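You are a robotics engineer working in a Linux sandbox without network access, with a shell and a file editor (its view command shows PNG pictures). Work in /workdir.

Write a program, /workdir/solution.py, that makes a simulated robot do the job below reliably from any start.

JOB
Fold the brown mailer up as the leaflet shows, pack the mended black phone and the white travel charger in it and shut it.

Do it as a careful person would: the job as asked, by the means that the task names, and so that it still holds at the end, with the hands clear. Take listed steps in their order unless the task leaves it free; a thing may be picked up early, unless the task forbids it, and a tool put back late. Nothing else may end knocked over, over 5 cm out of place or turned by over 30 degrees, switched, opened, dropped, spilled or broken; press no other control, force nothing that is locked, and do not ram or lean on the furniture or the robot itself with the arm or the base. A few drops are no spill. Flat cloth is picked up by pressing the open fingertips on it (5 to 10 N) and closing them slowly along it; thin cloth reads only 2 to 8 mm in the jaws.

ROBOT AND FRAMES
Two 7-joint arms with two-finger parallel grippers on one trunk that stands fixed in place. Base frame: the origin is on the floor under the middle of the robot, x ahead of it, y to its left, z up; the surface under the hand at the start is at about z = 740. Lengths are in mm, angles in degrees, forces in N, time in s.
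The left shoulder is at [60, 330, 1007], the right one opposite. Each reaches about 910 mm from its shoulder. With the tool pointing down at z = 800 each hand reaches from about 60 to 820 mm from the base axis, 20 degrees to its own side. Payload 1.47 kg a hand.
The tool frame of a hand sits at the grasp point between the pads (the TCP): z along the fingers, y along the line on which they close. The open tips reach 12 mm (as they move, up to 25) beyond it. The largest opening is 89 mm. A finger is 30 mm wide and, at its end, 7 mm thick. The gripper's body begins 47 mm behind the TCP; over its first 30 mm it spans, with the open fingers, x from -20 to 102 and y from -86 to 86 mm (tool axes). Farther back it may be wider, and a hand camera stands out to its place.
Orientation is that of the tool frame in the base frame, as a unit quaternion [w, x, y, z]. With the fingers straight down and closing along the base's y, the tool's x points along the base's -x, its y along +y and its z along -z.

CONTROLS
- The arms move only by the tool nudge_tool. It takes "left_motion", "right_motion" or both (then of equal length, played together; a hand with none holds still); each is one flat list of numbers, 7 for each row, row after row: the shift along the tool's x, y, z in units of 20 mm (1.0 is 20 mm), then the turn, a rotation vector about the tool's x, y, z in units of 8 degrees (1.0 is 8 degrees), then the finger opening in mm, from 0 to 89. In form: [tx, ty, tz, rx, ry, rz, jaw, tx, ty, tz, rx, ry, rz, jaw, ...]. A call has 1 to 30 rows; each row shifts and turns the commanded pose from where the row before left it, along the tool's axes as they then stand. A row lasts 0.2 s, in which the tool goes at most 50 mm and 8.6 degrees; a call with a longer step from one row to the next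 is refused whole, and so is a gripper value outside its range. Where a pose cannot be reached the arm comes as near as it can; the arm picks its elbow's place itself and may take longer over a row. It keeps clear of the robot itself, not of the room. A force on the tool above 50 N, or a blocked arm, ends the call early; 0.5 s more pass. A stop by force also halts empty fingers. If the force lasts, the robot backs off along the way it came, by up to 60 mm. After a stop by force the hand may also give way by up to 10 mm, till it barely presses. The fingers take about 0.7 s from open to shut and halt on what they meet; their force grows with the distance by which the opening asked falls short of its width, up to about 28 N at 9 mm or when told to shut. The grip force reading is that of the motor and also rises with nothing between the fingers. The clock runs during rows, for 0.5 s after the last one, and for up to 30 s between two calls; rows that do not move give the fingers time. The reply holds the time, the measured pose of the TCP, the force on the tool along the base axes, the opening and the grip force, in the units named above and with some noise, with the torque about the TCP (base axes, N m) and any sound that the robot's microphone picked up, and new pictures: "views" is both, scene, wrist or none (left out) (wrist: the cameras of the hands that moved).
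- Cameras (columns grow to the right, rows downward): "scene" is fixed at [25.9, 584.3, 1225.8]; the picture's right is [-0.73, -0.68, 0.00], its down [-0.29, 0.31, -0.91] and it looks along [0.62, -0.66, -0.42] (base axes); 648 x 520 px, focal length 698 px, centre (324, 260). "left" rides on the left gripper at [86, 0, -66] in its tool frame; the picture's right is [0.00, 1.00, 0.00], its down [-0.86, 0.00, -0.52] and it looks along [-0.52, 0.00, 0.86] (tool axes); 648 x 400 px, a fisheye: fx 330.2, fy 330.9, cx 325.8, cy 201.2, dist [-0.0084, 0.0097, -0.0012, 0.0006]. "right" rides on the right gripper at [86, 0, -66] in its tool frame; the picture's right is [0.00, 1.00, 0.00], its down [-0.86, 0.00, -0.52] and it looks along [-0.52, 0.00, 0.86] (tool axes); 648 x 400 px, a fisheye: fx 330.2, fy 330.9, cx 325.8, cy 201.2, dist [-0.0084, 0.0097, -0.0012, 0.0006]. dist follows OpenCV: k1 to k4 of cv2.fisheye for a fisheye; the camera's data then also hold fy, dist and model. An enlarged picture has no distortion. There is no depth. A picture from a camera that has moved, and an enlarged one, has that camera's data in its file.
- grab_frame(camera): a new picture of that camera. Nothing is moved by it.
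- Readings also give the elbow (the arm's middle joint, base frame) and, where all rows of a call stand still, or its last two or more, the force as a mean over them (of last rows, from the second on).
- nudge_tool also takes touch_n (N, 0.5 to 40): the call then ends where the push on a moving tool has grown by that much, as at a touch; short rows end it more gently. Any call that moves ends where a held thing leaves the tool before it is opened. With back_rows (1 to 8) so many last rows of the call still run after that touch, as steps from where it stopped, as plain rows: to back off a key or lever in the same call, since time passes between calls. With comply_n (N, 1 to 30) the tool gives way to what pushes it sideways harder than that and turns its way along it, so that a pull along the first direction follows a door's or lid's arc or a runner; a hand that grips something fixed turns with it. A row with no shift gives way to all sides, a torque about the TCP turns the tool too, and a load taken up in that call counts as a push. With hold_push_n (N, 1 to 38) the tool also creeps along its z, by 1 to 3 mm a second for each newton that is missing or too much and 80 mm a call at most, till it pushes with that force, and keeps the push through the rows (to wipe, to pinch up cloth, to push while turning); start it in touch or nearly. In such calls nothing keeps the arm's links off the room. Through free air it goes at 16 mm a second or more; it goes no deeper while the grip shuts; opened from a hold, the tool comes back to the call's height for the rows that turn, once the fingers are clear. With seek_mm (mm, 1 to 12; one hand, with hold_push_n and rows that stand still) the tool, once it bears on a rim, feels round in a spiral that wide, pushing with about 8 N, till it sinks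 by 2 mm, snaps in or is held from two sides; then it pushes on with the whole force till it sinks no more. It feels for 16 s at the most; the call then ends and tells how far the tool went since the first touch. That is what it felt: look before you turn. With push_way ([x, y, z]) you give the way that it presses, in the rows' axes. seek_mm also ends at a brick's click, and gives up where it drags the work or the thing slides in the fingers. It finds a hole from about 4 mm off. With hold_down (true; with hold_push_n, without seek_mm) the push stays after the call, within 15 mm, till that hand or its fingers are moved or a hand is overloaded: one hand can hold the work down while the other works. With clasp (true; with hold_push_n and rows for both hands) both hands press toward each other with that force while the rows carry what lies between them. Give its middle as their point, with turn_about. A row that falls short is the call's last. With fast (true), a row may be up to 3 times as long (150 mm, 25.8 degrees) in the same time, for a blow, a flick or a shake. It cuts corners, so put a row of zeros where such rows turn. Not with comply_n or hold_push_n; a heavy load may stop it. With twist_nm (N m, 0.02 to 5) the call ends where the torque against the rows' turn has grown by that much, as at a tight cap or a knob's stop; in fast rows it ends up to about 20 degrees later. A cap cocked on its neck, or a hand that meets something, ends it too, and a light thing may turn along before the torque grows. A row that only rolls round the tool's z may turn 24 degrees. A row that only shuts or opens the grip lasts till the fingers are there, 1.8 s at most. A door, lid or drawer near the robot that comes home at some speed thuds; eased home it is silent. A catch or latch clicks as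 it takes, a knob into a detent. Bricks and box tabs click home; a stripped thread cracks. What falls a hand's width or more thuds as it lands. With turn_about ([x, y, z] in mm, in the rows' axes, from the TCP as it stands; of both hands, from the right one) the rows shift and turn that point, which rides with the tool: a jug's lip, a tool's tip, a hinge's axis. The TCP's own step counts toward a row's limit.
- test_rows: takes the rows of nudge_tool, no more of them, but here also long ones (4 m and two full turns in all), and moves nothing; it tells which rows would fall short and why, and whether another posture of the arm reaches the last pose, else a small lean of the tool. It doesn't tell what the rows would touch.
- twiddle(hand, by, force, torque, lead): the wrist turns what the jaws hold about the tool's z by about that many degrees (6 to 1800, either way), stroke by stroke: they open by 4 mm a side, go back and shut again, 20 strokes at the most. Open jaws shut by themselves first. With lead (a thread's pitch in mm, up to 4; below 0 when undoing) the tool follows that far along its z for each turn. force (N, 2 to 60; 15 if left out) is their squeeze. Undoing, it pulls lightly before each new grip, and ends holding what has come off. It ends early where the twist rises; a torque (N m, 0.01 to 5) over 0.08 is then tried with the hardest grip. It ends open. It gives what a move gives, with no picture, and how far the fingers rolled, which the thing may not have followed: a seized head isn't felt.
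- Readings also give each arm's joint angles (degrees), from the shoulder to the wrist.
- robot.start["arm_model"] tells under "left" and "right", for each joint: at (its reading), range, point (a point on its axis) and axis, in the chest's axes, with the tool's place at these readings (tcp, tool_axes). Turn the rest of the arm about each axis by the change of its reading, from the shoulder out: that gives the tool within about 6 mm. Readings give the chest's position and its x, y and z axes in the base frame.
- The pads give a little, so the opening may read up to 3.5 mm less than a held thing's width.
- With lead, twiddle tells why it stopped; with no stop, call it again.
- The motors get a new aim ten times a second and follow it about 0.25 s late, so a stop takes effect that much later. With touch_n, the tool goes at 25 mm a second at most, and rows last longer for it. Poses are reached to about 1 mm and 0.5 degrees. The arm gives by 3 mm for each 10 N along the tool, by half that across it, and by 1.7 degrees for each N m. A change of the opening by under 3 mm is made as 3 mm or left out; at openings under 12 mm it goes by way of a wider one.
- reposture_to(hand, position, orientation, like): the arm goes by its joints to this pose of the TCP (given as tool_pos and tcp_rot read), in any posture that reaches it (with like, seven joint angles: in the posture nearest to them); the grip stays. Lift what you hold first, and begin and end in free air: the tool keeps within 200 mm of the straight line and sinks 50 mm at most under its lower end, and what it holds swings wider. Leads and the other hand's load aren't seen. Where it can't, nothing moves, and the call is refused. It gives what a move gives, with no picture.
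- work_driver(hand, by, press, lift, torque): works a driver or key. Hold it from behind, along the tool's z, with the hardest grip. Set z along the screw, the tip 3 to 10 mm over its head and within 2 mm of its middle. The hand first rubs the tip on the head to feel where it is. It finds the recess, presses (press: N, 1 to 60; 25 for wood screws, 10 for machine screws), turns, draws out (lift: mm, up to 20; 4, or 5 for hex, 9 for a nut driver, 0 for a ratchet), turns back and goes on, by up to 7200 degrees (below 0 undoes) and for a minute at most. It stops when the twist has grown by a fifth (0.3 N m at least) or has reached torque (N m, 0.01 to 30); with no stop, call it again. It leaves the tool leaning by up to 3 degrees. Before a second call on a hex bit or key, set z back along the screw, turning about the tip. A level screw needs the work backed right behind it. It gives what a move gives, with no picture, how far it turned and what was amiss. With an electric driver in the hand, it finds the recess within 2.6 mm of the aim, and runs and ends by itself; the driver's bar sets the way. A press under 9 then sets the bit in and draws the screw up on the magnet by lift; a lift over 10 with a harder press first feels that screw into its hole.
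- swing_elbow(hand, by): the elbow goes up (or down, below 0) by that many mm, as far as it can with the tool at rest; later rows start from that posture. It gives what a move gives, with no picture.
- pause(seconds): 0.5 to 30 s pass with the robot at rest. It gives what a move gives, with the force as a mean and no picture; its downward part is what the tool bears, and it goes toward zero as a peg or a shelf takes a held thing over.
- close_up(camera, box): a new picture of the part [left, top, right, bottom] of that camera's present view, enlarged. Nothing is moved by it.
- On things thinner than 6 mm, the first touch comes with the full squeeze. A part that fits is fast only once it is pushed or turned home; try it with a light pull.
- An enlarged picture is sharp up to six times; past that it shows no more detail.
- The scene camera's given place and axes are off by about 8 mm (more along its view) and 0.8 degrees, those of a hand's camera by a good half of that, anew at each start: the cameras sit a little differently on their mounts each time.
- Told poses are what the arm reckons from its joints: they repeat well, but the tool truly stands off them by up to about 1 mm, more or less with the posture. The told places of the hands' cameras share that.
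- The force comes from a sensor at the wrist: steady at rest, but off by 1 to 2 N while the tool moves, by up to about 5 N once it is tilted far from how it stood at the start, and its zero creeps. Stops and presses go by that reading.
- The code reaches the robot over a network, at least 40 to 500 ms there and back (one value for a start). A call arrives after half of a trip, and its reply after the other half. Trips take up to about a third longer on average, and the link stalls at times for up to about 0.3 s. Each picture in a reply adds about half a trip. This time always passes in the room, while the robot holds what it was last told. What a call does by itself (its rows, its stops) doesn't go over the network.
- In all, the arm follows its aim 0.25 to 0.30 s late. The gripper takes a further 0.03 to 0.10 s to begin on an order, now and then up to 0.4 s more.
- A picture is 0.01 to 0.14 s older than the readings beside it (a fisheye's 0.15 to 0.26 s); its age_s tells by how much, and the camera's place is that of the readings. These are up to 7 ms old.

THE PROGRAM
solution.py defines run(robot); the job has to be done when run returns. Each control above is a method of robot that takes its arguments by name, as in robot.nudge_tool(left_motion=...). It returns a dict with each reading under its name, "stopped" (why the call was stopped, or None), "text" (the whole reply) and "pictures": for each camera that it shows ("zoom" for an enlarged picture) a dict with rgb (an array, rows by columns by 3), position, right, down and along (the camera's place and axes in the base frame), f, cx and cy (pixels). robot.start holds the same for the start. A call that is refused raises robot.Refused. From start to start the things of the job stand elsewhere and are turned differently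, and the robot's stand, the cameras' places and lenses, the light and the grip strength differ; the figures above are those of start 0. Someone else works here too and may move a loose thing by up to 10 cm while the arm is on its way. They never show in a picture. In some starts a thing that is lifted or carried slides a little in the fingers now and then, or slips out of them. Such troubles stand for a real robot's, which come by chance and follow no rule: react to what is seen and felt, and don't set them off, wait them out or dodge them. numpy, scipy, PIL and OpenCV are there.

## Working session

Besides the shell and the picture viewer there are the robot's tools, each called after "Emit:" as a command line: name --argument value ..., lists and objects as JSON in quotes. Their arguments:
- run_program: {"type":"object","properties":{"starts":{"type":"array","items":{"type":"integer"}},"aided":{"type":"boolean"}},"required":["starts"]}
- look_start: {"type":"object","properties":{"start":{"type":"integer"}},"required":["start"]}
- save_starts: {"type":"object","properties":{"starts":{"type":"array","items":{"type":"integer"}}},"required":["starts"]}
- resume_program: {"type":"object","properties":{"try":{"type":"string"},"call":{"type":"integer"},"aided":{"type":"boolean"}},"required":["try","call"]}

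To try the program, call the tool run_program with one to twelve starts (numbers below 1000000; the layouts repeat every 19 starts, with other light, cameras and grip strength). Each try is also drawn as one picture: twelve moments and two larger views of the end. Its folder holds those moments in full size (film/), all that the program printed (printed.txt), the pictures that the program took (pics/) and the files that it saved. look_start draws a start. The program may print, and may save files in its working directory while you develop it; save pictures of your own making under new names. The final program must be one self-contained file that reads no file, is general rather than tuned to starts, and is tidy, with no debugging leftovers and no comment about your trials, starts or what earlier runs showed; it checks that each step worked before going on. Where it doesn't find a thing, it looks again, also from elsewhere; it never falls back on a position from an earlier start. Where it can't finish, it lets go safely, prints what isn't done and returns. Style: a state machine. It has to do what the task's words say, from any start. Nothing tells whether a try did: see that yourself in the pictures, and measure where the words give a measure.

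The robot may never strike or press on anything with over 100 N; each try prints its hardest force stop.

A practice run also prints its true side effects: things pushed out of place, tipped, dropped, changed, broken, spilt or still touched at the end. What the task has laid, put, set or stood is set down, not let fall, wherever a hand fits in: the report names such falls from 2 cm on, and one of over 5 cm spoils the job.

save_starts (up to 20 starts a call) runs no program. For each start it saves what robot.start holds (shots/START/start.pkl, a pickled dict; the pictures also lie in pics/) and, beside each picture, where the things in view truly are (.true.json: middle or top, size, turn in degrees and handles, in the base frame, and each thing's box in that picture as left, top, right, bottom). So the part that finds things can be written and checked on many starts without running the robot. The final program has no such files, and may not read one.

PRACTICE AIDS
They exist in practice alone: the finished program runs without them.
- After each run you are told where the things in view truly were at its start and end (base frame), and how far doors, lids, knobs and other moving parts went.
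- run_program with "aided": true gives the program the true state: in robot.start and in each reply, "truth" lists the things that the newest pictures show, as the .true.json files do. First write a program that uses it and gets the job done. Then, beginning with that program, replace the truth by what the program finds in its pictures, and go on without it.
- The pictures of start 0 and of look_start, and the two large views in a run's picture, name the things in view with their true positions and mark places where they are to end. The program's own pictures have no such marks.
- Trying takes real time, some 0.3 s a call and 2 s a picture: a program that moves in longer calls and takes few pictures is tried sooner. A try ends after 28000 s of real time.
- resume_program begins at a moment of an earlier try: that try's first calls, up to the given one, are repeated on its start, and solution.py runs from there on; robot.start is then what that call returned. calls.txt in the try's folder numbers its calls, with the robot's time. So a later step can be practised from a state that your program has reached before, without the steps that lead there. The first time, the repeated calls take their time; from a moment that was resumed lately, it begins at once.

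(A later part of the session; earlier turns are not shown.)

```bash
cd /workdir/dev; cat steps.py
```

```text
SURE = 0.04  # least agreement of the edges for the mailer to count as found
LID = -12.0  # the lid's angle while its flaps are creased
FLOORS = {"phone": 3, "charger": 19}  # the height on which each thing lies in the mailer
# Creasing a flap of the lid: the front finger ahead of the lid and beyond the hinge, and the opening.
CREASE = ((-22, 66, 46), (-22, 42, 46), (20, 36, 48), (34, 18, 52), (38, -4, 52), (35, -18, 42), (26, -29, 30),
          (15, -34, 18), (38, 10, 52), (38, 70, 52))
# Shutting: the lid's angle, how far the hand lags behind it, how deep the rear finger is down the lid, the opening.
SHUTTING = np.array([(-40, 0, 19, 37), (5, 0, 19, 36), (20, 0, 19, 36), (30, 8, 24, 37), (40, 15, 28, 37), (48, 20, 30, 37),
                     (55, 25, 32, 37), (66, 30, 34, 37), (72, 45, 32, 50), (80, 65, 28, 55), (88, 83, 24, 55)], float)


def on_arc(angle, r, off=0.0, u=0.0):
    """The point r from a flap's hinge with the flap at this angle, `off` beneath its middle plane."""
    return vec(u, r * cosd(angle) + off * sind(angle), 1.5 + r * sind(angle) - off * cosd(angle))


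def pad(F, at, tilt, jaw=40):
    """An open hand outside a flap, leaning outwards, with the edge of its outer pad at `at`."""
    return F.pose(at, lean(tilt, Y), X, jaw, side=Y, by=jaw / 2)


def on_lid(angle, u, s, d=0.0):
    """The point s along the lid and d under it, with the lid this far shut."""
    return vec(u, 51.5, 62.5) + rot(X, angle) @ vec(0, -d, s)


def between(a, b, steps):
    """Frames on the way from a to b."""
    return [Frame(a.o + (b.o - a.o) * k, a.yaw + (b.yaw - a.yaw) * k) for k in np.arange(1, steps + 1) / steps]


def reach(h, point):
    """How much reach a downward hand has to spare at this point of the table."""
    return 714 - np.linalg.norm(point[..., :2] - (60, 330 * SIGN[h]), axis=-1)


class Job:
    """What is known of the scene, and one method for each state of the work."""

    def __init__(self, robot):
        self.robot, self.H = robot, Hands(robot)
        self.sight = Sight()
        self.plan = Plan((150, -750), (950, 750), 3)
        self.box = Frame((500, 0, TABLE), 0)
        self.angle, self.hoped = dict.fromkeys(PANELS, 0.0), {}
        self.things, self.packed = dict.fromkeys(THINGS), set()
        self.holder = self.holds = self.edge = self.bare = None

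    def next_state(self):
        """The first piece of work that the mailer, as last seen, still needs."""
        if self.edge is None:
            return "survey"
        a = self.angle

        def short_of(least, *flaps):
            return min(a[flap] for flap in flaps) < least

        def astray(goal):
            return np.linalg.norm(self.box.o - goal.o) > 25 or abs(wrap(self.box.yaw - goal.yaw)) > 8

        flat, open_front, open_lid = a["back"] < 30, a["front"] < 45, a["lid"] < 15
        needs = {
            "clear_area": short_of(82, "left wall", "right wall") and any(map(self.in_the_way, THINGS)),
            "drag_blank": flat and astray(self.swing_frame(0)) and not self.forks_fit(),
            "turn_blank": flat and astray(self.swing_frame(0)),
            "raise_tuck": flat and short_of(14, "tuck"),
            "back_wall": open_front and short_of(66, "back"),
            "front_wall": short_of(70, "front"),
            "place_box": open_lid and astray(self.box_frame()),
            "right_ears": a["right wall"] < 45 and short_of(72, "right back ear", "right front ear"),
            "left_ears": a["left wall"] < 45 and short_of(72, "left back ear", "left front ear"),
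            "left_wall": short_of(82, "left wall") or short_of(60, "left lining"),
            "right_wall": short_of(82, "right wall") or short_of(60, "right lining"),
            "pack_phone": "phone" not in self.packed,
            "pack_charger": "charger" not in self.packed,
            "right_wing": open_lid and a["left wing"] < 45 and short_of(78, "right wing"),
            "tuck_flap": open_lid and a["left wing"] < 45 and short_of(78, "tuck"),
            "left_wing": open_lid and short_of(78, "left wing"),
            "shut_lid": short_of(85, "lid") or short_of(82, "tuck"),
        }
        return next((state for state, needed in needs.items() if needed), "done")

    # Looking and getting about

    def move(self, **goals):
        standing = max(self.angle["back"], self.hoped.get("back", 0)) > 30
        self.H.travel(goals, TABLE + (245 if standing else 130), self.box.o[1])

    def perch(self, h, cam=X, out=150):
        """The pose from which a hand looks at the mailer."""
        at = vec(min(self.box.o[0] + 60 * cam[0], 600), self.box.o[1] + out * SIGN[h], TABLE + 250)
        return Pose(at, tool_axes(-Z, cam), 14)

    def picture(self, h):
        return View(self.robot.grab_frame(camera=h)["pictures"][h], h, self.H.read(h), self.H.read(OTHER[h]))

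    def look(self, *hands):
        """Finds the mailer and its flaps' angles, whether or not the last step did what was hoped."""
        views = [self.picture(h) for h in hands]
        match = Match(self.sight, views)
        beliefs = [{**self.angle, **self.hoped}] + [self.angle] * bool(self.hoped)
        doubtful = [name for name in self.hoped if not name.endswith(("ridge", "lining"))]
        box, angle, agreement = match.fit(self.box, beliefs, doubtful, False)
        if agreement < SURE and len(views) > 1:
            flat = beliefs[0]["back"] < 30
            start = self.sight.search_flat(views) if flat else self.box
            box, angle, agreement = match.fit(start, beliefs, doubtful, not flat)
        if agreement < SURE:
            raise Trouble("the mailer cannot be made out")
        # A hand that holds the mailer tells its place better than the cameras do.
        if not self.holder or np.linalg.norm(box.o - self.box.o) > 5 or abs(box.yaw - self.box.yaw) > 2.5:
            self.box = box
        self.angle, self.hoped = angle, {}
        if len(views) > 1:
            self.watch_things(views)

    def watch_things(self, views):
        """Notes which things have come into the mailer, and where the others lie."""
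        for name, floor in FLOORS.items():
            if name not in self.packed and min(self.angle["left wall"], self.angle["right wall"]) > 45:
                plan = Plan(self.box.o[:2] - 120, self.box.o[:2] + 120, 2)
                inside = (np.abs(self.box.local(plan.at(0))[..., :2]) < (60, 35)).all(-1)
                if self.sight.thing(views, name, plan, inside, floor):
                    self.packed.add(name)
            if name not in self.packed and self.things[name]:
                last = self.things[name][0].o[:2]
                self.things[name] = self.sight.thing(views, name, Plan(last - 180, last + 180, 3), least=0.65) or self.things[name]

    def stand_back(self):
        """Lets go of the mailer and looks at it with both hands, from a second side if need be."""
        self.let_go()
        self.move(left=self.perch("left"), right=self.perch("right"))
        try:
            self.look(*HANDS)
        except Trouble:
            self.move(left=self.perch("left", Y, 180), right=self.perch("right", -Y, 180))
            self.look(*HANDS)

    def check_with(self, h):
        self.move(**{h: self.perch(h)})
        self.look(h)

    def pinch_pose(self, B, h, v, z, jaw):
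        return B.mirrored(SIGN[h]).pose((0, v - 51.5, z), lean(12, X), X).opened(jaw)

    def pinch(self, h, out=150):
        """Has a hand hold the mailer down by its front wall, while the other waits this far out."""
        H, other = self.H, OTHER[h]
        self.let_go()
        self.move(**{other: self.perch(other, out=out), h: self.perch(h, SIGN[h] * Y)})
        self.look(*HANDS)
        z, under_tuck = 36 if self.packed else 28, self.angle["tuck"] > 50
        way = [self.pinch_pose(self.box, h, *at, 44) for at in ((-70 if under_tuck else -8, 80), (-8, 80), (-8, z), (0, z))]
        self.move(**{h: way[0]})
        self.holder, self.holds = h, "wall"
        H.go(h, *way[1:], step=20)
        if not 0.8 < H.grip(h, 0) < 6:
            raise Trouble("the fingers missed the front wall")
        H.touch(h, -6 * Z, step=1, newtons=4)

    def hold_wall(self, h):
        if (self.holder, self.holds) != (h, "wall"):
            self.pinch(h)
            self.look(OTHER[h])

    def hold_lid(self):
        """Has the left hand hold the lid from the side, leaning a little back."""
        if self.holds == "lid":
            return
        if self.holder:
            self.stand_back()
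        L = rot(X, LID)
        clamp = self.box.pose(on_lid(LID, 63, 58), L @ lean(75, X), L @ Z).opened(70)
        self.move(left=clamp.shifted(-90 * clamp.R[:, 2]))
        self.holder, self.holds = "left", "lid"
        self.H.go("left", clamp, step=20)
        if not 0.8 < self.H.grip("left", 0) < 6:
            raise Trouble("the fingers missed the lid")
        self.hoped = {"lid": LID}
        self.look("right")

    def let_go(self):
        H, h, holds = self.H, self.holder, self.holds
        self.holder = self.holds = None
        if h:
            H.grip(h, 44)
            at, ahead = H.aim[h], self.box.way(-Y)
            if holds == "lid":
                H.go(h, at.shifted(-90 * at.R[:, 2]))
            else:
                H.go(h, *[at.shifted(v * ahead + z * Z) for v, z in ((6, 0), (6, 56), (60, 60))], step=25)

    def come_clear(self):
        """Sets down what a hand carries, and takes the hands off whatever they touch."""
        H, carrier = self.H, self.H.laden
        H.laden = None
        for h in HANDS:
            H.sync(h)
        if carrier and H.width(carrier) > 10:
            H.touch(carrier, (TABLE - H.aim[carrier].tip[2]) * Z, step=4)
            H.grip(carrier, H.width(carrier) + 8)
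        for h in HANDS:
            if h != self.holder and H.aim[h].tip[2] < TABLE + 200:
                H.lift({h: -30 * H.aim[h].R[:, 2] + 5 * Z})
        self.let_go()

    def recover(self):
        self.come_clear()
        if self.edge is not None:
            self.stand_back()

    def land(self, h, pose, newtons, **options):
        """Sets the fingertips down at the pose and presses."""
        H = self.H
        H.go(h, pose.shifted(7 * Z))
        if not H.touch(h, -16 * Z, step=2.5):
            raise Trouble("the fingers met nothing")
        H.push(h, -Z, newtons, [H.aim[h]] * (3 if newtons < 8 else 6), **options)

    def prise(self, h, F, length, u, newtons=9, angle=48):
        """Pushes on the edge of a flat flap and takes it up by friction, so that it stays a little raised."""
        H = self.H
        for _ in range(3):
            H.go(h, pad(F, (u, length + 7, 7), 9))
            free = H.force(h)
            self.land(h, pad(F, (u, length + 7, 0), 9), 3)
            ahead = 7.0
            for _ in range(10):
                H.shift(h, F.way(-ahead * Y), step=2)
                _, back, up = (H.force(h) - free) @ F.M
                missing = newtons - back + 0.3 * max(up, 0)
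                if missing < 1.5:
                    break
                ahead = min(3.0, missing / 2)
            origin = H.aim[h].shifted(-F.way(on_arc(0, length)))
            arc = [origin.shifted(F.way(on_arc(a, length - a / 30))) for a in np.arange(3, angle + 3, 3)]
            H.play({h: arc[:8]})
            held = (H.force(h) - free) @ F.way(unit(on_arc(22, 1e3))) > 0.35 * newtons
            if held:
                H.play({h: arc[8:]})
            H.lift({h: F.way((0, 40, 8))})
            if held:
                return
        raise Trouble("the flap's edge slips off the finger")

    # The flat blank

    def survey(self):
        """Finds the blank, the things and the table's front edge, and learns how the cameras sit."""
        views = [self.picture(h) for h in HANDS]
        for cams in ((Y, -Y), (X, X)):
            self.H.travel({h: self.perch(h, cam) for h, cam in zip(HANDS, cams)}, TABLE + 245, self.box.o[1])
            views += [self.picture(h) for h in HANDS]
        self.box, count = self.sight.calibrate(views, self.sight.search_flat(views))
        if count < 400:
            self.box = Frame(np.clip(self.box.o, (420, -120, 0), (560, 120, TABLE)), 0)
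            raise Trouble("the blank cannot be made out")
        self.bare = self.sight.bare(views, self.plan)
        fronts = self.plan.xy[self.bare.argmax(0), 0, 0][self.bare.any(0) & (np.abs(self.plan.xy[0, :, 1] + 100) < 350)]
        self.edge = max(fronts, key=lambda x: (np.abs(fronts - x) < 4).sum())
        self.things = {name: self.sight.thing(views, name, self.plan, ndimage.binary_fill_holes(self.bare)) for name in THINGS}

    def swing_frame(self, yaw, u=103):
        """Where the blank should lie at this yaw, for both wings to be on the table and in reach."""
        near = u * abs(cosd(yaw)) + (163 if sind(yaw) > 0 else 77) * sind(yaw)
        x = max(np.clip(480, self.edge + 112, self.edge + 175), self.edge + 9 + near)
        return Frame(vec(x, -22 * cosd(yaw), TABLE) - rot(Z, yaw) @ (42 * Y), yaw)

    def swing_path(self):
        yaw = wrap(self.box.yaw)
        start = Frame(self.box.o, yaw)
        path = [self.swing_frame(a) for a in np.linspace(yaw, 0, int(abs(yaw) / 3) + 2)]
        return between(start, path[0], int(np.linalg.norm(path[0].o - start.o) / 10) + 1) + path[1:]

    def box_frame(self):
        """Where the mailer is finished: with the lid towards the robot."""
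        return Frame((np.clip(480, self.edge + 90, self.edge + 210), 30, TABLE), 90)

    def work_area(self):
        """The cells that the mailer and the fingers will pass over."""
        def rect(u, v0, v1):
            return [(-u, v0), (u, v0), (u, v1), (-u, v1)]

        flat, last = self.swing_frame(0), self.box_frame()
        shapes = [(last, rect(290, -125, 125))]
        if self.angle["front"] < 30:
            shapes.append((flat, rect(60, -235, 380)))
        if self.angle["back"] < 30:
            frames = [self.box, *between(self.box, self.swing_frame(self.box.yaw, 135), 20), *self.swing_path()]
            shapes += [(F, r) for F in frames for r in (rect(218, -53, 53), rect(132, -113, 113), rect(150, 105, 220), rect(75, 200, 268))]
        shapes += [(F, r) for F in between(flat, last, 20) for r in (rect(218, -53, 53), rect(132, -75, 75))]
        area = np.zeros(self.plan.shape, np.uint8)
        for F, corners in shapes:
            cv2.fillConvexPoly(area, self.plan.index(F.world(np.c_[corners, np.zeros(4)]))[:, ::-1].copy(), 1)
        return area > 0

    def hand_for(self, point):
        return "left" if point[1] > self.box.o[1] else "right"

    def grasp_pose(self, h, T, width, z, jaw):
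        cam = X if T.way(X) @ rot(Z, 40 * SIGN[h])[:, 0] > 0 else -X
        return T.pose((0, 0, z), -Z, cam, width).opened(jaw)

    def glance(self, h, name, around, radius):
        return self.sight.thing([self.picture(h)], name, Plan(around[:2] - radius, around[:2] + radius, 1.5))

    def seek(self, name):
        """Looks for a thing from above where it was last seen, then from other places."""
        last = [self.things[name][0].o] if self.things[name] else []
        for spot in last + [vec(self.edge + 180, y, TABLE) for y in (-330, 330, -80, 80)]:
            h = self.hand_for(spot)
            at = vec(min(spot[0], 600), spot[1] - 50 * SIGN[h], TABLE + 250)
            self.move(**{h: Pose(at, tool_axes(-Z, -SIGN[h] * Y), 89), OTHER[h]: self.perch(OTHER[h], out=330)})
            seen = self.glance(h, name, spot, 220)
            if seen:
                return seen
        raise Trouble(f"the {name} is nowhere to be seen")

    def hover(self, name):
        """Brings a hand right over a thing, and returns the hand."""
        seen = self.things[name]
        for _ in range(4):
            T, width = self.things[name] = seen or self.seek(name)
            h = self.hand_for(T.o)
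            self.move(**{h: self.grasp_pose(h, T, width, 75, 89)})
            seen = self.glance(h, name, T.o, 130)
            if seen and np.linalg.norm(seen[0].o - T.o) < 15:
                self.things[name] = seen
                return h
        raise Trouble(f"the {name} cannot be made out")

    def take(self, h, name):
        H, (T, width) = self.H, self.things[name]
        H.go(h, self.grasp_pose(h, T, width, 36, width + 30))
        if H.go(h, self.grasp_pose(h, T, width, 7, width + 30), step=5, touch_n=5):
            raise Trouble(f"the fingers met the {name} from above")
        if abs(H.grip(h, 0) - width) > 5:
            H.grip(h, width + 30)
            raise Trouble(f"the fingers missed the {name}")
        H.laden = h

    def room(self, name):
        """How clear of the work area the thing would be with its middle at each cell."""
        (T, width), length = self.things[name], THINGS[name][0] + 20
        clear = self.plan.distance(self.work_area())
        body = np.array([(u, v, 0) for u in np.linspace(-length, length, 5) / 2 for v in (-width / 2, width / 2)])
        return np.min([np.roll(clear, self.plan.index(T.o) - cell, (0, 1)) for cell in self.plan.index(T.world(body))], 0)

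    def in_the_way(self, name):
        return not self.things[name] or self.room(name)[tuple(self.plan.index(self.things[name][0].o))] < 6

    def clear_area(self):
        """Moves a thing that is in the way to the nearest free place."""
        H, name = self.H, next(filter(self.in_the_way, THINGS))
        self.let_go()
        h = self.hover(name)
        T, width = self.things[name]
        if self.in_the_way(name):
            away = np.linalg.norm(self.plan.xy - T.o[:2], axis=-1)
            free = self.plan.distance(~ndimage.binary_fill_holes(self.bare))
            lacking = (20 - self.room(name), (115 - free) / 4, 30 - reach(h, self.plan.xy), self.plan.xy[..., 0] - self.edge - 370)
            cost = away + 20 * np.maximum(lacking, 0).sum(0)
            shift = vec(*self.plan.xy[np.unravel_index(cost.argmin(), cost.shape)] - T.o[:2], 0)
            self.take(h, name)
            H.go(h, H.aim[h].shifted(12 * Z), H.aim[h].shifted(12 * Z + shift), step=20)
            H.touch(h, -20 * Z)
            H.laden = None
            H.grip(h, width + 25)
            H.lift({h: 80 * Z})
            self.things[name] = Frame(T.o + shift, T.yaw), width
        self.stand_back()

    def fork(self, F, h, u, z, side):
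        """An open hand astride a wing of the lid."""
        return F.pose((side * SIGN[h] * (u + 15), 162.3, z), -Z, -side * SIGN[h] * X, 72)

    def forks_fit(self):
        B = self.box
        side = 1 if sind(B.yaw) > 0 else -1
        poses = {h: self.fork(B, h, 120, 0, side) for h in HANDS}
        pads = [p.p + p.R @ (15, y, 0) for p in poses.values() for y in (-43, 43)]
        return min(reach(h, p.p) for h, p in poses.items()) > 0 and min(p[0] for p in pads) > self.edge + 5

    def drag_blank(self):
        """Draws the blank nearer under a fingertip, which slides on it for part of the way."""
        H, B = self.H, self.box
        h = "left" if B.o[1] > 0 else "right"
        shift = self.swing_frame(B.yaw, 135).o - B.o
        shift *= min(1.5, 100 / np.linalg.norm(shift))
        spot = Pose(B.world((0, 30, 3 + tip_reach(0))) - 0.2 * shift, tool_axes(-Z, X), 0)
        self.move(**{h: spot.shifted(30 * Z), OTHER[h]: self.perch(OTHER[h], out=330)})
        self.land(h, spot, 6)
        H.push(h, -Z, 6, H.path(h, [H.aim[h].shifted(shift)], step=5))
        H.lift({h: 30 * Z})
        self.stand_back()

    def turn_blank(self):
        H, B = self.H, self.box
        side = 1 if sind(B.yaw) > 0 else -1
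        H.travel({h: self.fork(B, h, 120, 9, side) for h in HANDS}, TABLE + 120, B.world((0, 160, 0))[1])
        z = {}
        for h in HANDS:
            H.touch(h, -16 * Z)
            z[h] = min(0, B.local(H.aim[h].tip)[2]) - 1.2
        H.go_both({h: [self.fork(B, h, u, z[h], side) for u in (120, 103)] for h in HANDS}, step=8)
        path = self.swing_path()
        H.play({h: [self.fork(F, h, 103, z[h], side) for F in path] for h in HANDS})
        H.go_both({h: [self.fork(path[-1], h, 108, height, side) for height in (10, 100)] for h in HANDS})
        self.box = path[-1]
        self.stand_back()

    # Back and front walls

    def raise_tuck(self):
        H, B = self.H, self.box
        tuck = Frame(B.world((0, 212, 0)), B.yaw)
        H.travel({"left": pad(tuck, (0, 64, 40), 9), "right": B.pose((0, 150, 40), lean(35, -Y), X)}, TABLE + 100, B.world((0, 120, 0))[1])
        self.land("right", B.pose((0, 150, 5), lean(35, -Y), X), 18, hold_down=True)
        self.hoped = {"tuck": 27}
        self.prise("left", tuck, 56, 0, 8, angle=60)
        H.lift({"right": 30 * Z})
        self.look("left")

    def back_wall(self):
        H, B = self.H, self.box
        H.travel({"left": B.pose((0, 310, 50), lean(9, Y), X), "right": B.pose((0, -28, 50), lean(35, -Y), X)},
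                 TABLE + (50 if self.angle["back"] < 10 else 245), B.world((0, 120, 0))[1])
        H.go_both({"left": [B.pose((0, 290, 30), lean(38, Y), X)], "right": [B.pose((0, -28, 40), lean(55, -Y), X)]})
        self.land("right", B.pose((0, -28, 9), lean(55, -Y), X), 20, hold_down=True)
        F = Frame(B.world((0, 51.5, 0)), B.yaw)

        def at(a, r, tilt, off=5):
            return F.pose(on_arc(a, r, off), lean(tilt, Y), X)

        H.go("left", at(2, 235, 38, 2), at(2, 207, 38, 2), step=12)
        self.hoped = {"back": 90, "lid": LID, "left back ear": -28, "right back ear": -28}
        H.go("left", *[at(a, np.interp(a, (0, 50), (207, 190)), 38) for a in range(8, 105, 8)], step=25)
        H.go("left", at(100, 48, 35), step=20)
        arc = [at(a, 48, np.interp(a, (100, 140), (35, 15)), 3) for a in range(85, 166, 10)]
        H.go("left", *arc[2:], step=10)
        H.wait(10)
        H.go("left", *arc[::-1], F.pose((0, 80, 70), lean(35, Y), X), step=15)
        H.lift({"right": 40 * Z + B.way(-40 * Y)})
        self.stand_back()

    def front_wall(self):
        H, B = self.H, self.box
        F = Frame(B.world((0, -51.5, 0)), B.yaw + 180, -1)
        self.move(right=pad(F, (-25, 69, 60), 9), left=B.pose((-30, 10, 250), lean(28, -X), -X))
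        self.land("left", B.pose((-20, 19, 10), lean(28, -X), -X), 22, hold_down=True)
        self.hoped = {"front": 86, "back": 80, "left front ear": -10, "right front ear": -10}
        if self.angle["front"] < 12:
            self.prise("right", F, 61, -26)

        def at(a, r, tilt):
            return pad(F, on_arc(a, r, 1.5, 35), tilt)

        H.go("right", at(6, 75, 30), at(6, 55, 30), step=12)
        arc = [at(a, np.interp(a, (6, 70), (55, 48)), np.interp(a, (80, 140), (30, 20))) for a in range(12, 163, 10)]
        H.go("right", *arc, step=10)
        H.wait(10)
        H.go("right", *arc[::-1][:9], arc[6].shifted(60 * Z), step=15)
        H.lift({"left": 240 * Z})
        self.stand_back()

    def place_box(self):
        """Slides the mailer by its front wall to where it is finished."""
        H, goal = self.H, self.box_frame()
        self.pinch("left", out=260)
        B, z = Frame(self.box.o, goal.yaw - wrap(goal.yaw - self.box.yaw)), 36 if self.packed else 28
        H.play({"left": [self.pinch_pose(F, "left", 0, z, 0) for F in between(B, goal, int(abs(goal.yaw - B.yaw) / 5) + 10)]})
        self.box = goal
        H.touch("left", -6 * Z, step=1, newtons=4)
        self.check_with("right")

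    # Ears and side walls

    def ears(self, h):
        self.hold_wall(OTHER[h])
        H, S = self.H, self.box.mirrored(SIGN[h])

        def at(u, v, z=17):
            return S.pose((u, v, z), lean(55, X), -Y)

        def behind(u, v):
            return S.pose((u, v, 42), lean(60, (1, 0.3, 0)), -Y)

        self.move(**{h: at(180, -100, 80)})
        self.hoped = {h + " back ear": 88, h + " front ear": 88, "back": 89}
        for w, far in ((-1, 94), (1, 108)):
            sweep = [at(u, v * w) for u, v in ((118, far), (122, 55), (113, 32), (98, 15), (80, 12), (57, 20))]
            H.go(h, at(175, far * w, 40), sweep[0], step=30)
            H.go(h, *sweep[1:], step=10)
            H.wait(3)
            H.go(h, sweep[4], at(100, 30 * w), at(175, 30 * w, 40), step=14)
        H.go(h, behind(175, 95), behind(70, 95), step=30)
        H.go(h, behind(70, 66), step=8)
        H.wait(3)
        H.go(h, behind(70, 90), behind(175, 95), at(185, 0, 60), step=30)
        self.check_with(h)

    def side_wall(self, h):
        self.hold_wall(OTHER[h])
        H, S = self.H, self.box.mirrored(SIGN[h])
        top, F = (Frame(S.world((u, 0, 0)), S.yaw - 90 * SIGN[h], SIGN[h]) for u in (153, 88.3))
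        self.move(**{h: pad(top, (25, 70, 40), 9)})
        self.hoped = {h + " wall": 90, h + " ridge": 90, h + " lining": 90}
        if max(self.angle[name] for name in self.hoped) < 12:
            self.prise(h, top, 62, 25, newtons=7, angle=50)

        def at(v, z, tilt=30):
            return pad(F, (0, v, z), tilt)

        def inner(u, z, tilt, jaw):
            return S.pose((u, 0, z), lean(tilt, X), -Y, jaw, side=-X, by=jaw / 2)

        H.go(h, at(150, 6), at(120, 6), step=12)
        H.go(h, *[at(*on_arc(a, np.interp(a, (5, 60), (120, 108)), 1.5)[1:]) for a in range(10, 111, 10)], step=20)
        H.go(h, at(0, 110), at(60, 125), at(110, 125, 25), inner(185, 110, 25, 50), inner(180, 72, 25, 50), step=20)
        H.go(h, *[inner(*p) for p in ((140, 85, 25, 50), (95, 100, 25, 50), (65, 92, 25, 50), (48, 68, 25, 48), (48, 46, 12, 43), (58, 28, 0, 33), (60, 12, 0, 31))], step=10)
        H.go(h, *[inner(u, 11, 0, 88 - u) for u in (64, 68, 72, 76, 80, 84, 84, 84)])
        H.grip(h, 24)
        H.lift({h: 66 * Z})
        H.go(h, S.pose((84, 0, 75), -Z, -Y, 0), S.pose((84, 0, 70), -Z, -Y, 0))
        H.touch(h, -16 * Z, step=2, newtons=12)
        H.lift({h: 40 * Z + S.way(30 * X - 20 * Y)})
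        self.check_with(h)

    def right_ears(self):
        self.ears("right")

    def left_ears(self):
        self.ears("left")

    def right_wall(self):
        self.side_wall("right")

    def left_wall(self):
        self.side_wall("left")

    # Packing

    def pack(self, name):
        H, floor = self.H, FLOORS[name]
        if self.holder:
            self.stand_back()
        h = self.hover(name)
        self.take(h, name)
        width, S = self.things[name][1], self.box.mirrored(SIGN[h])

        def over(u, v, z, tilt=0):
            return S.pose((u, v, z), lean(tilt, -Y), X, width).opened(0)

        beside = over(260, -15, 20)
        H.go(h, H.aim[h].shifted(13 * Z), beside, over(200, -15, 20), over(190, -15, 88), step=25)
        self.look(OTHER[h])
        S = self.box.mirrored(SIGN[h])
        H.go_both({OTHER[h]: [self.perch(OTHER[h], out=250)], h: [over(190, -15, 88)]})
        H.go(h, over(0, -15, 88), over(0, -3, 75, 6), over(0, -3, floor + 35, 6), step=20)
        H.touch(h, -34 * Z, newtons=3)
        H.laden = None
        H.grip(h, H.width(h) + 7)
        jaw = H.aim[h].jaw
        H.go(h, over(0, -3, 75, 6).opened(jaw), over(0, -25, 110).opened(jaw), over(150, -40, 130).opened(jaw), step=15)
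        self.stand_back()

    def pack_phone(self):
        self.pack("phone")

    def pack_charger(self):
        self.pack("charger")

    # The lid

    def crease(self, h, flap, F, hinge, outward, along, cam):
        """Folds a flap of the standing lid forwards with one finger, and squeezes it against the lid."""
        H, lid = self.H, self.angle["lid"] + self.angle["back"] - 90
        L = rot(X, lid)
        poses = [F.pose(on_lid(lid, *hinge) + L @ (outward * out - Y * (ahead - jaw / 2)), L @ along, L @ cam, jaw)
                 for ahead, out, jaw in CREASE]
        self.move(**{h: poses[0]})
        self.hoped = {flap: 89}
        H.go(h, *poses[1:8], step=10)
        H.wait(3)
        H.go(h, poses[6], poses[5], *poses[8:], step=14)
        self.check_with(h)

    def right_wing(self):
        self.hold_lid()
        self.crease("right", "right wing", self.box.mirrored(-1), (77, 46), X, lean(75, X), Z)

    def tuck_flap(self):
        self.hold_lid()
        self.crease("right", "tuck", self.box, (10, 99.5), Z, -Z, -X)

    def left_wing(self):
        self.hold_wall("right")
        self.crease("left", "left wing", self.box, (77, 46), X, lean(75, X), Z)

    def shut_lid(self):
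        """Takes the lid's top between open fingers: one draws it down, the other steers the tuck flap in."""
        if self.holder:
            self.stand_back()
        H, B, lid = self.H, self.box, self.angle["lid"]

        def astride(angle, lag, r, jaw):
            tilt = rot(X, angle - lag)
            return B.pose(on_lid(angle, 0, 99.5 - r, -1.5), tilt @ -Z, -X, jaw, side=tilt @ Y, by=jaw / 2)

        first = [np.interp(lid, SHUTTING[:, 0], column) for column in SHUTTING.T]
        near = astride(lid, first[1], 6, 50).shifted(B.way(12 * rot(X, lid) @ Y))
        self.move(left=self.perch("left", out=250), right=near.shifted(-46 * near.R[:, 2]))
        self.hoped = {"lid": 91, "tuck": 89}
        H.go("right", near, step=12)
        H.go("right", *[astride(*row) for row in (first, *SHUTTING[SHUTTING[:, 0] > lid + 3])], step=6, spin=4)
        H.touch("right", -12 * Z, newtons=10)
        H.lift({"right": 60 * Z})
        self.stand_back()


def run(robot):
    job, tries, state = Job(robot), Counter(), "survey"
    while state != "done" and tries[state] < 5:
        tries[state] += 1
        try:
            getattr(job, state)()
            tries["recover"] = 0
            state = job.next_state()
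        except Trouble as trouble:
            print(f"{state}: {trouble}")
            state = "recover"
    if state == "done":
        print("The mailer is folded, packed and shut.")
        return
    try:
        job.come_clear()
    except Trouble as trouble:
        print(f"letting go: {trouble}")
    print(f"Not done: {job.next_state().replace('_', ' ')}, and the steps after it.")
```

```bash
cd /workdir/dev; cat track.py; cat aid.py; cat dbg.py; cat load.py
```

```text
def placed(angles):
    """The turn and shift that take each panel from the flat blank to its place."""
    folds = turn(np.radians([axis * angles[name] for name, (_, _, axis, _) in PANELS.items()]))
    out = {}
    for fold, (name, (parent, at, _, _)) in zip(folds, PANELS.items()):
        R, t = out.get(parent, (np.eye(3), np.zeros(3)))
        out[name] = R @ fold, t + R @ (at - fold @ at)
    return out


def panel_edges(name):
    """Points on the edges of both faces of a panel, their directions, and the hinge that each lies on."""
    points, normals = border(PANELS[name][3])
    hinge = np.full(len(points), -1)
    for i, (other, (parent, _, _, outline)) in enumerate(PANELS.items()):
        if name == parent or other == PANELS[name][0]:
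            hinge[within(outline, points + normals) > 0] = max(i, list(PANELS).index(name))
    return np.vstack([points, points + 3 * Z]), np.tile(np.cross(Z, normals), (2, 1)), np.tile(hinge, 2)


EDGES = {name: panel_edges(name) for name in PANELS}


def edges_in_sight(angles, eye):
    """Points on the edges that the folded mailer shows to an eye, and their directions."""
    places = placed(angles)
    sharp = np.abs([angles[name] for name in PANELS] + [90]) > 40
    points, ways = [], []
    for name, (R, t) in places.items():
        p, way, hinge = EDGES[name]
        points.append(p[sharp[hinge]] @ R.T + t)
        ways.append(way[sharp[hinge]] @ R.T)
    points, ways = np.vstack(points), np.vstack(ways)
    for name, (R, t) in places.items():
        a, b = (points - t) @ R, (eye - t) @ R
        k = (1.5 - a[:, 2]) / (b[2] - a[:, 2])
        seen = (k < 0.002) | (k > 1) | (within(PANELS[name][3], a + k[:, None] * (b - a)) < 0.05)
        points, ways = points[seen], ways[seen]
    return points, ways


def edge_maps(view):
    """For twelve directions, how much each pixel looks like an edge that runs that way."""
    x, y = np.meshgrid(*[np.arange(-7, 8)] * 2)
    red, _, blue = np.moveaxis(np.log(view.rgb + 10), -1, 0)
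    channels, maps = (np.log(view.rgb.mean(-1) + 10), 2 * (blue - red)), []
    for a in range(0, 180, 15):
        along, across = x * cosd(a) + y * sind(a), y * cosd(a) - x * sind(a)
        kernel = across * np.exp(-0.5 * ((along / 2.5) ** 2 + (across / 0.8) ** 2))
        step = np.hypot(*(cv2.filter2D(c, -1, 2 * kernel / np.abs(kernel).sum()) for c in channels))
        step = step ** 2 / (step ** 2 + 0.1 * step + 0.04 ** 2)
        maps.append(np.where(view.hidden, 0, step - cv2.GaussianBlur(step, (0, 0), 4) - 0.05))
    return np.float32(maps)


class Match:
    """Fits the mailer's pose and the angles of its flaps to the edges in some views."""

    def __init__(self, sight, views):
        self.sight, self.views = sight, views
        self.maps = [edge_maps(view) for view in views]

    def edges(self, box, angles):
        """For each view the edges' points, their directions in the picture, and weights that count no place twice."""
        out = []
        for view in self.views:
            points, ways = edges_in_sight(angles, box.local(view.place(self.sight.mount[view.hand])[0]))
            a, b = self.sight.pixels(view, box.world([points, points + ways]))
            way = np.arctan2(*(b - a).T[::-1])
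            marks = np.c_[a, 3 * np.cos(2 * way), 3 * np.sin(2 * way)]
            i, j = cKDTree(marks).query_pairs(7, output_type="ndarray").T
            near = np.exp(-((marks[i] - marks[j]) ** 2).sum(1) / 12)
            out.append((points, np.degrees(way), 1 / (1 + np.bincount(np.r_[i, j], np.r_[near, near], len(a)))))
        return out

    def scores(self, maps, edges, box, steps=np.zeros(1)):
        """How well the edges agree with the maps, for each turn and shift of the mailer by these steps."""
        shifts, out = np.stack(np.meshgrid(steps, steps, [0], indexing="ij"), -1), []
        for turned in 0.6 * steps[np.abs(steps) < 70]:
            total = 0
            for view, layers, (points, way, weight) in zip(self.views, maps, edges):
                uv = self.sight.pixels(view, Frame(box.o, box.yaw + turned).world(points) + shifts)
                layer = np.broadcast_to(np.round((way - turned) / 15) % 12, uv.shape[:-1])
                total = total + ndimage.map_coordinates(layers, [layer, uv[..., 1], uv[..., 0]], order=1) @ weight
            out.append(total)
        return np.array(out)

    def poses(self, box, angles, span, step):
        """The poses within `span` mm that match better than those next to them, the best first."""
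        maps = self.maps if step < 3 else [ndimage.gaussian_filter(np.maximum(m, 0), (0, 2.5, 2.5)) for m in self.maps]
        steps = np.arange(-span, span + step / 2, step)
        edges = self.edges(box, angles)
        if span > 5:
            edges = [[a[e[0][:, 2] < 70][::2] for a in e] for e in edges]
        scores = self.scores(maps, edges, box, steps)
        peaks = sorted(zip(*np.nonzero(scores == ndimage.maximum_filter(scores, 5))), key=lambda peak: -scores[peak])
        return [Frame(box.o + (steps[i], steps[j], 0), box.yaw + 0.6 * steps[np.abs(steps) < 70][k]) for k, i, j in peaks]

    def score(self, box, angles):
        return self.scores(self.maps, self.edges(box, angles), box).item()

    def fold(self, box, angles, name, options):
        """Turns a flap to the best of these angles; it stays as it is where the views do not tell."""
        trials = [{**angles, name: a} for a in [angles[name], *options]]
        return max(trials, key=lambda trial: self.score(box, trial) - 0.015 * abs(trial[name] - angles[name]))

    def refine(self, box, angles, doubtful):
        box = self.poses(box, angles, 12, 1.5)[0]
        loose = [f"{h} {flap}" for h in HANDS if angles[h + " wall"] < 45 for flap in ("back ear", "front ear")]
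        free = [name for name in PANELS if name in (*doubtful, *loose, "lid") or loose and name in ("back", "front")]
        for name in filter(doubtful.__contains__, free):
            angles = self.fold(box, angles, name, range(0 if name.endswith(("wall", "back", "front")) else -42, 121, 3))
        for step in (2.4, 0.8):
            box = self.poses(box, angles, 1.5 * step, step / 2)[0]
            for name in free:
                angles = self.fold(box, angles, name, angles[name] + step * vec(-3, -2, -1, 1, 2, 3))
        return box, angles

    def fit(self, box, beliefs, doubtful, wide):
        """The best fit from any of the believed sets of angles: pose, angles, and agreement per edge point in sight."""
        starts = [(box, angles) for angles in beliefs]
        if wide:
            starts = [(self.poses(pose, angles, 6, 1.5)[0], angles) for angles in beliefs
                      for pose in self.poses(box, angles, 126, 6)[:8]]
            starts = sorted(starts, key=lambda start: -self.score(*start))[:2]
        box, angles = max((self.refine(*start, doubtful) for start in starts), key=lambda fit: self.score(*fit))
        seen = sum((sample(np.float32(~view.hidden), self.sight.pixels(view, box.world(points))) > 0.5) @ weight
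                   for view, (points, _, weight) in zip(self.views, self.edges(box, angles)))
        return box, angles, self.score(box, angles) / max(seen, 80)
import pickle
NAMES = {'back wall': 'back', 'front wall': 'front', 'lid': 'lid', 'tuck flap': 'tuck'}
for a, b in (('left', 'right'), ('right', 'left')):
    NAMES.update({f'{a} back ear': f'{b} back ear', f'{a} front ear': f'{b} front ear', f'{a} lid wing': f'{b} wing', f'{a} outer wall': f'{b} wall', f'{a} wall top': f'{b} ridge', f'{a} inner wall': f'{b} lining'})
LOG = [0]; STEP = ['']
def true_angles(): return {v: TRUE[k]['now'] for k, v in NAMES.items() if k in TRUE}
MODEL = {'left': {'at': [44.23, -18.02, -7.76, 118.25, -2.42, 79.71, -142.59], 'range': [[-175.0, 175.0], [-116.0, 118.0], [-175.0, 175.0], [-3.0, 181.0], [-175.0, 175.0], [-95.0, 178.0], [-175.0, 175.0]], 'point': [[60.0, 330.0, 0.0], [60.0, 330.0, 0.0], [-5.0, 393.2, 278.6], [35.4, 363.8, 294.7], [316.6, 153.9, 309.2], [316.6, 153.9, 309.2], [376.9, 107.9, 212.1]], 'axis': [[0.0, 0.0, -1.0], [0.6975, 0.7165, 0.0], [0.2217, -0.2158, -0.9509], [0.5992, 0.7995, -0.0418], [-0.7826, 0.5959, 0.1801], [0.6058, 0.7956, -0.0002], [0.0013, -0.0007, 1.0]], 'slides': [False, False, False, False, False, False, False], 'tcp': [376.7, 108.0, 62.3], 'tool_axes': [[-1.0, -0.0022, 0.0013], [-0.0022, 1.0, 0.0007], [-0.0013, 0.0007, -1.0]]}, 'right': {'at': [-31.52, 24.92, 50.98, 89.62, -19.82, 74.98, -157.99], 'range': [[-175.0, 175.0], [-116.0, 118.0], [-175.0, 175.0], [-3.0, 181.0], [-175.0, 175.0], [-95.0, 178.0], [-175.0, 175.0]], 'point': [[60.0, -330.0, 0.0], [60.0, -330.0, 0.0], [165.2, -394.5, 265.7], [212.1, -375.4, 251.8], [546.1, -268.6, 233.5], [546.1, -268.6, 233.5], [616.6, -240.0, 136.5]], 'axis': [[0.0, 0.0, 1.0], [0.5228, 0.8525, 0.0], [0.3592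, -0.2202, 0.9069], [-0.2716, 0.905, 0.3273], [0.8953, 0.3624, -0.2592], [-0.3752, 0.9269, -0.0001], [0.0001, -0.0001, -1.0]], 'slides': [False, False, False, False, False, False, False], 'tcp': [616.6, -240.1, -13.3], 'tool_axes': [[-1.0, -0.0005, -0.0001], [-0.0005, 1.0, -0.0001], [0.0001, -0.0001, -1.0]]}}
SEEN = []
def log(J, tag):
    B = true_frame() if 'brown mailer' in TRUE else J.box
    pickle.dump(dict(tag=tag, step=STEP[0], views=SEEN[:], box=(B.o, B.yaw), guess=(J.box.o, J.box.yaw), angles=true_angles(), est=dict(J.angle), hoped=dict(J.hoped), fresh=[NAMES[k] for k in FRESH if k in NAMES], truth=dict(TRUE), mount=J.sight.mount, edge=J.edge, holder=J.holder, hands={h: (J.H.read(h).p, J.H.read(h).R, J.H.width(h)) for h in HANDS}), open(f'look{LOG[0]:02d}.pkl', 'wb'))
    LOG[0] += 1; SEEN.clear()
def wrap_method(cls, name, after):
    f = getattr(cls, name)
    def g(self, *a, **k):
        r = f(self, *a, **k); after(self, r, *a); return r
    setattr(cls, name, g)
wrap_method(Job, 'picture', lambda J, v, h: SEEN.append((v.data, h, J.H.read(h).p, J.H.read(h).R, J.H.width(h))))
wrap_method(Job, 'glance', lambda J, r, h, name, *a: (log(J, name), r or print('   glance: no', name)))
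wrap_method(Job, 'survey', lambda J, r: (log(J, 'survey'), print('   edge', J.edge, J.box.o[:2], round(J.box.yaw), [t and t[0].o[:2] for t in J.things.values()])))
Q = []
wrap_method(Match, 'fit', lambda M, r, *a: Q.append(round(r[2] * 100)))
_look = Job.look
LINE = []
def short(n): return ''.join(w[0] for w in n.split()) if ' ' in n else n
def traced_look(J, *hands):
    Q.clear(); hoped = [n for n in J.hoped if 'ridge' not in n and 'lining' not in n]; log0 = J.box; before = dict(J.angle), dict(J.hoped)
    try: _look(J, *hands)
    finally:
        s = f'L{LOG[0]}q' + '/'.join(map(str, Q)); T = true_angles()
        if 'brown mailer' in TRUE:
            B = true_frame(); e = B.local(J.box.o)[:2]; y = wrap(J.box.yaw - B.yaw)
            if np.abs(e).max() > 2.5 or abs(y) > 1.3: s += f' ERR{e[0]:.0f},{e[1]:.0f},{y:.1f}'
            hoped += [n for n in T if n not in hoped and n in [NAMES.get(k) for k in FRESH] and abs(T[n] - J.angle[n]) > 10]
        if np.linalg.norm(J.box.o - log0.o) > 6: s += f' moved{(J.box.o - log0.o)[:2].round()}'
        s += ''.join(f' {short(n)}={J.angle[n]:.0f}' + (f'({T[n]:.0f})' if n in T and abs(T[n] - J.angle[n]) > 4 else '') for n in hoped)
        LINE.append(s); TRUE['before'] = (log0.o, log0.yaw, *before); log(J, 'look')
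Job.look = traced_look
def traced_state(name):
    f = getattr(Job, name)
    def g(J):
        STEP[0] = name; t = J.H.reply['time_s']
        try: f(J)
        except Trouble:
            rep(J.H, J.box, 'TROUBLE'); raise
        finally:
            print(f'{t:.0f} {name}:', ' | '.join(LINE)); LINE.clear()
    setattr(Job, name, g)
for n in 'survey recover clear_area drag_blank turn_blank raise_tuck back_wall front_wall place_box right_ears left_ears left_wall right_wall pack_phone pack_charger right_wing tuck_flap left_wing shut_lid'.split(): traced_state(n)
class Proxy:
    def __init__(self, robot): self._r = robot
    def __getattr__(self, k): return getattr(self._r, k)
    def grab_frame(self, **a):
        r = self._r.grab_frame(**a); _note(None, r); return r
_run = run
def run(robot):
    _note(None, robot.start); _run(Proxy(robot))

np.set_printoptions(precision=1, suppress=True, linewidth=200)
TRUE = {}
FRESH = []
SHOWN = {}
def _note(self, r):
    if r.get('truth') is not None:
        FRESH[:] = [t['name'].replace('brown mailer ', '') for t in r['truth']]
        for t in r['truth']: TRUE[t['name'].replace('brown mailer ', '')] = t
    extra = [l for l in r['text'].split('\n') if l and l != 'taken' and not l.startswith(('left_', 'right_', 'chest', 'time_s', 'left joints allow', 'right joints allow')) and 'as much as was asked' not in l and 'f, cx and cy' not in l]
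    if r.get('right_elbow') and r['right_elbow'][1] < -440: extra.append(f'ELBOW {r["right_elbow"]}')
    if extra: print('   >>', ' | '.join(extra)[:300])
_call = Hands.call
def _traced(self, control, **a):
    _call(self, control, **a); _note(self, self.reply)
Hands.call = _traced
def true_frame():
    m = TRUE['brown mailer']; yaw = m['yaw']
    a = np.array(m['centre'][:2]); R = rot(Z, yaw)[:2, :2]
    piv = {'back wall': (0, 51.5), 'front wall': (0, -51.5), 'left outer wall': (-88.3, 0), 'right outer wall': (88.3, 0)}
    P = [(np.zeros(2), a)] + [(np.array(v), np.array(TRUE[n]['pivot'][:2])) for n, v in piv.items() if n in FRESH]
    L = np.array([p[0] for p in P]); Wd = np.array([p[1] for p in P])
    if len(P) > 2:
        l, w = L - L.mean(0), Wd - Wd.mean(0)
        y2 = np.degrees(np.arctan2((l[:, 0] * w[:, 1] - l[:, 1] * w[:, 0]).sum(), (l * w).sum()))
        yaw += .5 * np.clip(wrap(y2 - yaw), -.9, .9)
    o = (Wd - L @ rot(Z, yaw)[:2, :2].T).mean(0)
    return Frame([*o, 740], yaw)
def angles(tag=''):
    m = TRUE['brown mailer']
    short = lambda n: ''.join(w[0] for w in n.split()) if n != 'lid' else n
    print('   ', tag, 'box', m['centre'], m['yaw'], m['tilt'], ' '.join(f"{short(n)}={TRUE[n]['now']:.0f}" for n in sorted(FRESH) if 'now' in TRUE[n] and abs(TRUE[n]['now'] - SHOWN.get(n, 0)) > 1.9))
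    for n in FRESH:
        if 'now' in TRUE[n] and abs(TRUE[n]['now'] - SHOWN.get(n, 0)) > 1.9: SHOWN[n] = TRUE[n]['now']
def peek(H, cam='scene', tag=''):
    H.note(H.robot.grab_frame(camera=cam)); angles(tag)
def rep(H, B, tag='', hands=HANDS):
    print(f"[{H.reply['time_s']:.0f}] {tag}", *[f"| {h[0]} tip{B.local(H.read(h).tip)} F{H.force(h) @ B.M} w{H.width(h)}" for h in hands])
def joints(H, h): print('   ', h, np.round(H.reply[h + '_joint angles']))
exec(open('/workdir/dev/core.py').read()); exec(open('/workdir/dev/sight.py').read()); exec(open('/workdir/dev/track.py').read())
import json,glob,pickle,time,sys
np.set_printoptions(precision=2,suppress=True,linewidth=200)
def quatR(q): return Rotation.from_quat([*q[1:],q[0]]).as_matrix()
def shot(s):
    T={}
    for f in glob.glob(f'/workdir/shots/{s}/pics/*.true.json'):
        d=json.load(open(f)); d=d if isinstance(d,list) else d.get('things',d)
        for t in d: T[t['name']]=t
    st=pickle.load(open(f'/workdir/shots/{s}/start.pkl','rb'))
    return [View(st['pictures'][h],h,Pose(st[h+'_tool_pos'],quatR(st[h+'_tcp_rot']),89)) for h in HANDS],T
def look(run,i):
    d=pickle.load(open(glob.glob(f'/workdir/runs/{run}/**/look{i:02d}.pkl',recursive=True)[0],'rb'))
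    d['V']=[View(v[0],v[1],Pose(*v[2:]) if len(v)>3 else Pose(v[0]['position']-v[2]@vec(86,0,-66),v[2],89),Pose(*d['hands'][OTHER[v[1]]]) if d['tag']=='look' and 'hands' in d else None) for v in d['views']]; d['angles']={**dict.fromkeys(PANELS,0.),**d['angles']}; d['B']=Frame(*d['box']); d['S']=Sight(); d['S'].mount=d['mount']; return d
def bgr(v): return np.ascontiguousarray(v.data['rgb'][...,::-1])
def turbo(a,k=255,o=60): return cv2.applyColorMap(np.nan_to_num(a*k+o).clip(0,255).astype(np.uint8),cv2.COLORMAP_TURBO)

def draw(d,v,B,A,k=2):
    im=cv2.resize(bgr(v),None,fx=k,fy=k,interpolation=cv2.INTER_CUBIC)
    im[cv2.resize(np.uint8(v.hidden),None,fx=k,fy=k,interpolation=0)>0,1]//=2
    p,_=edges_in_sight(A,B.local(v.place(d['S'].mount[v.hand])[0]))
    for q in d['S'].pixels(v,B.world(p)): cv2.circle(im,tuple(np.int32(((q+.5)*k-.5).round())),1,(255,255,0),-1)
    return im
```

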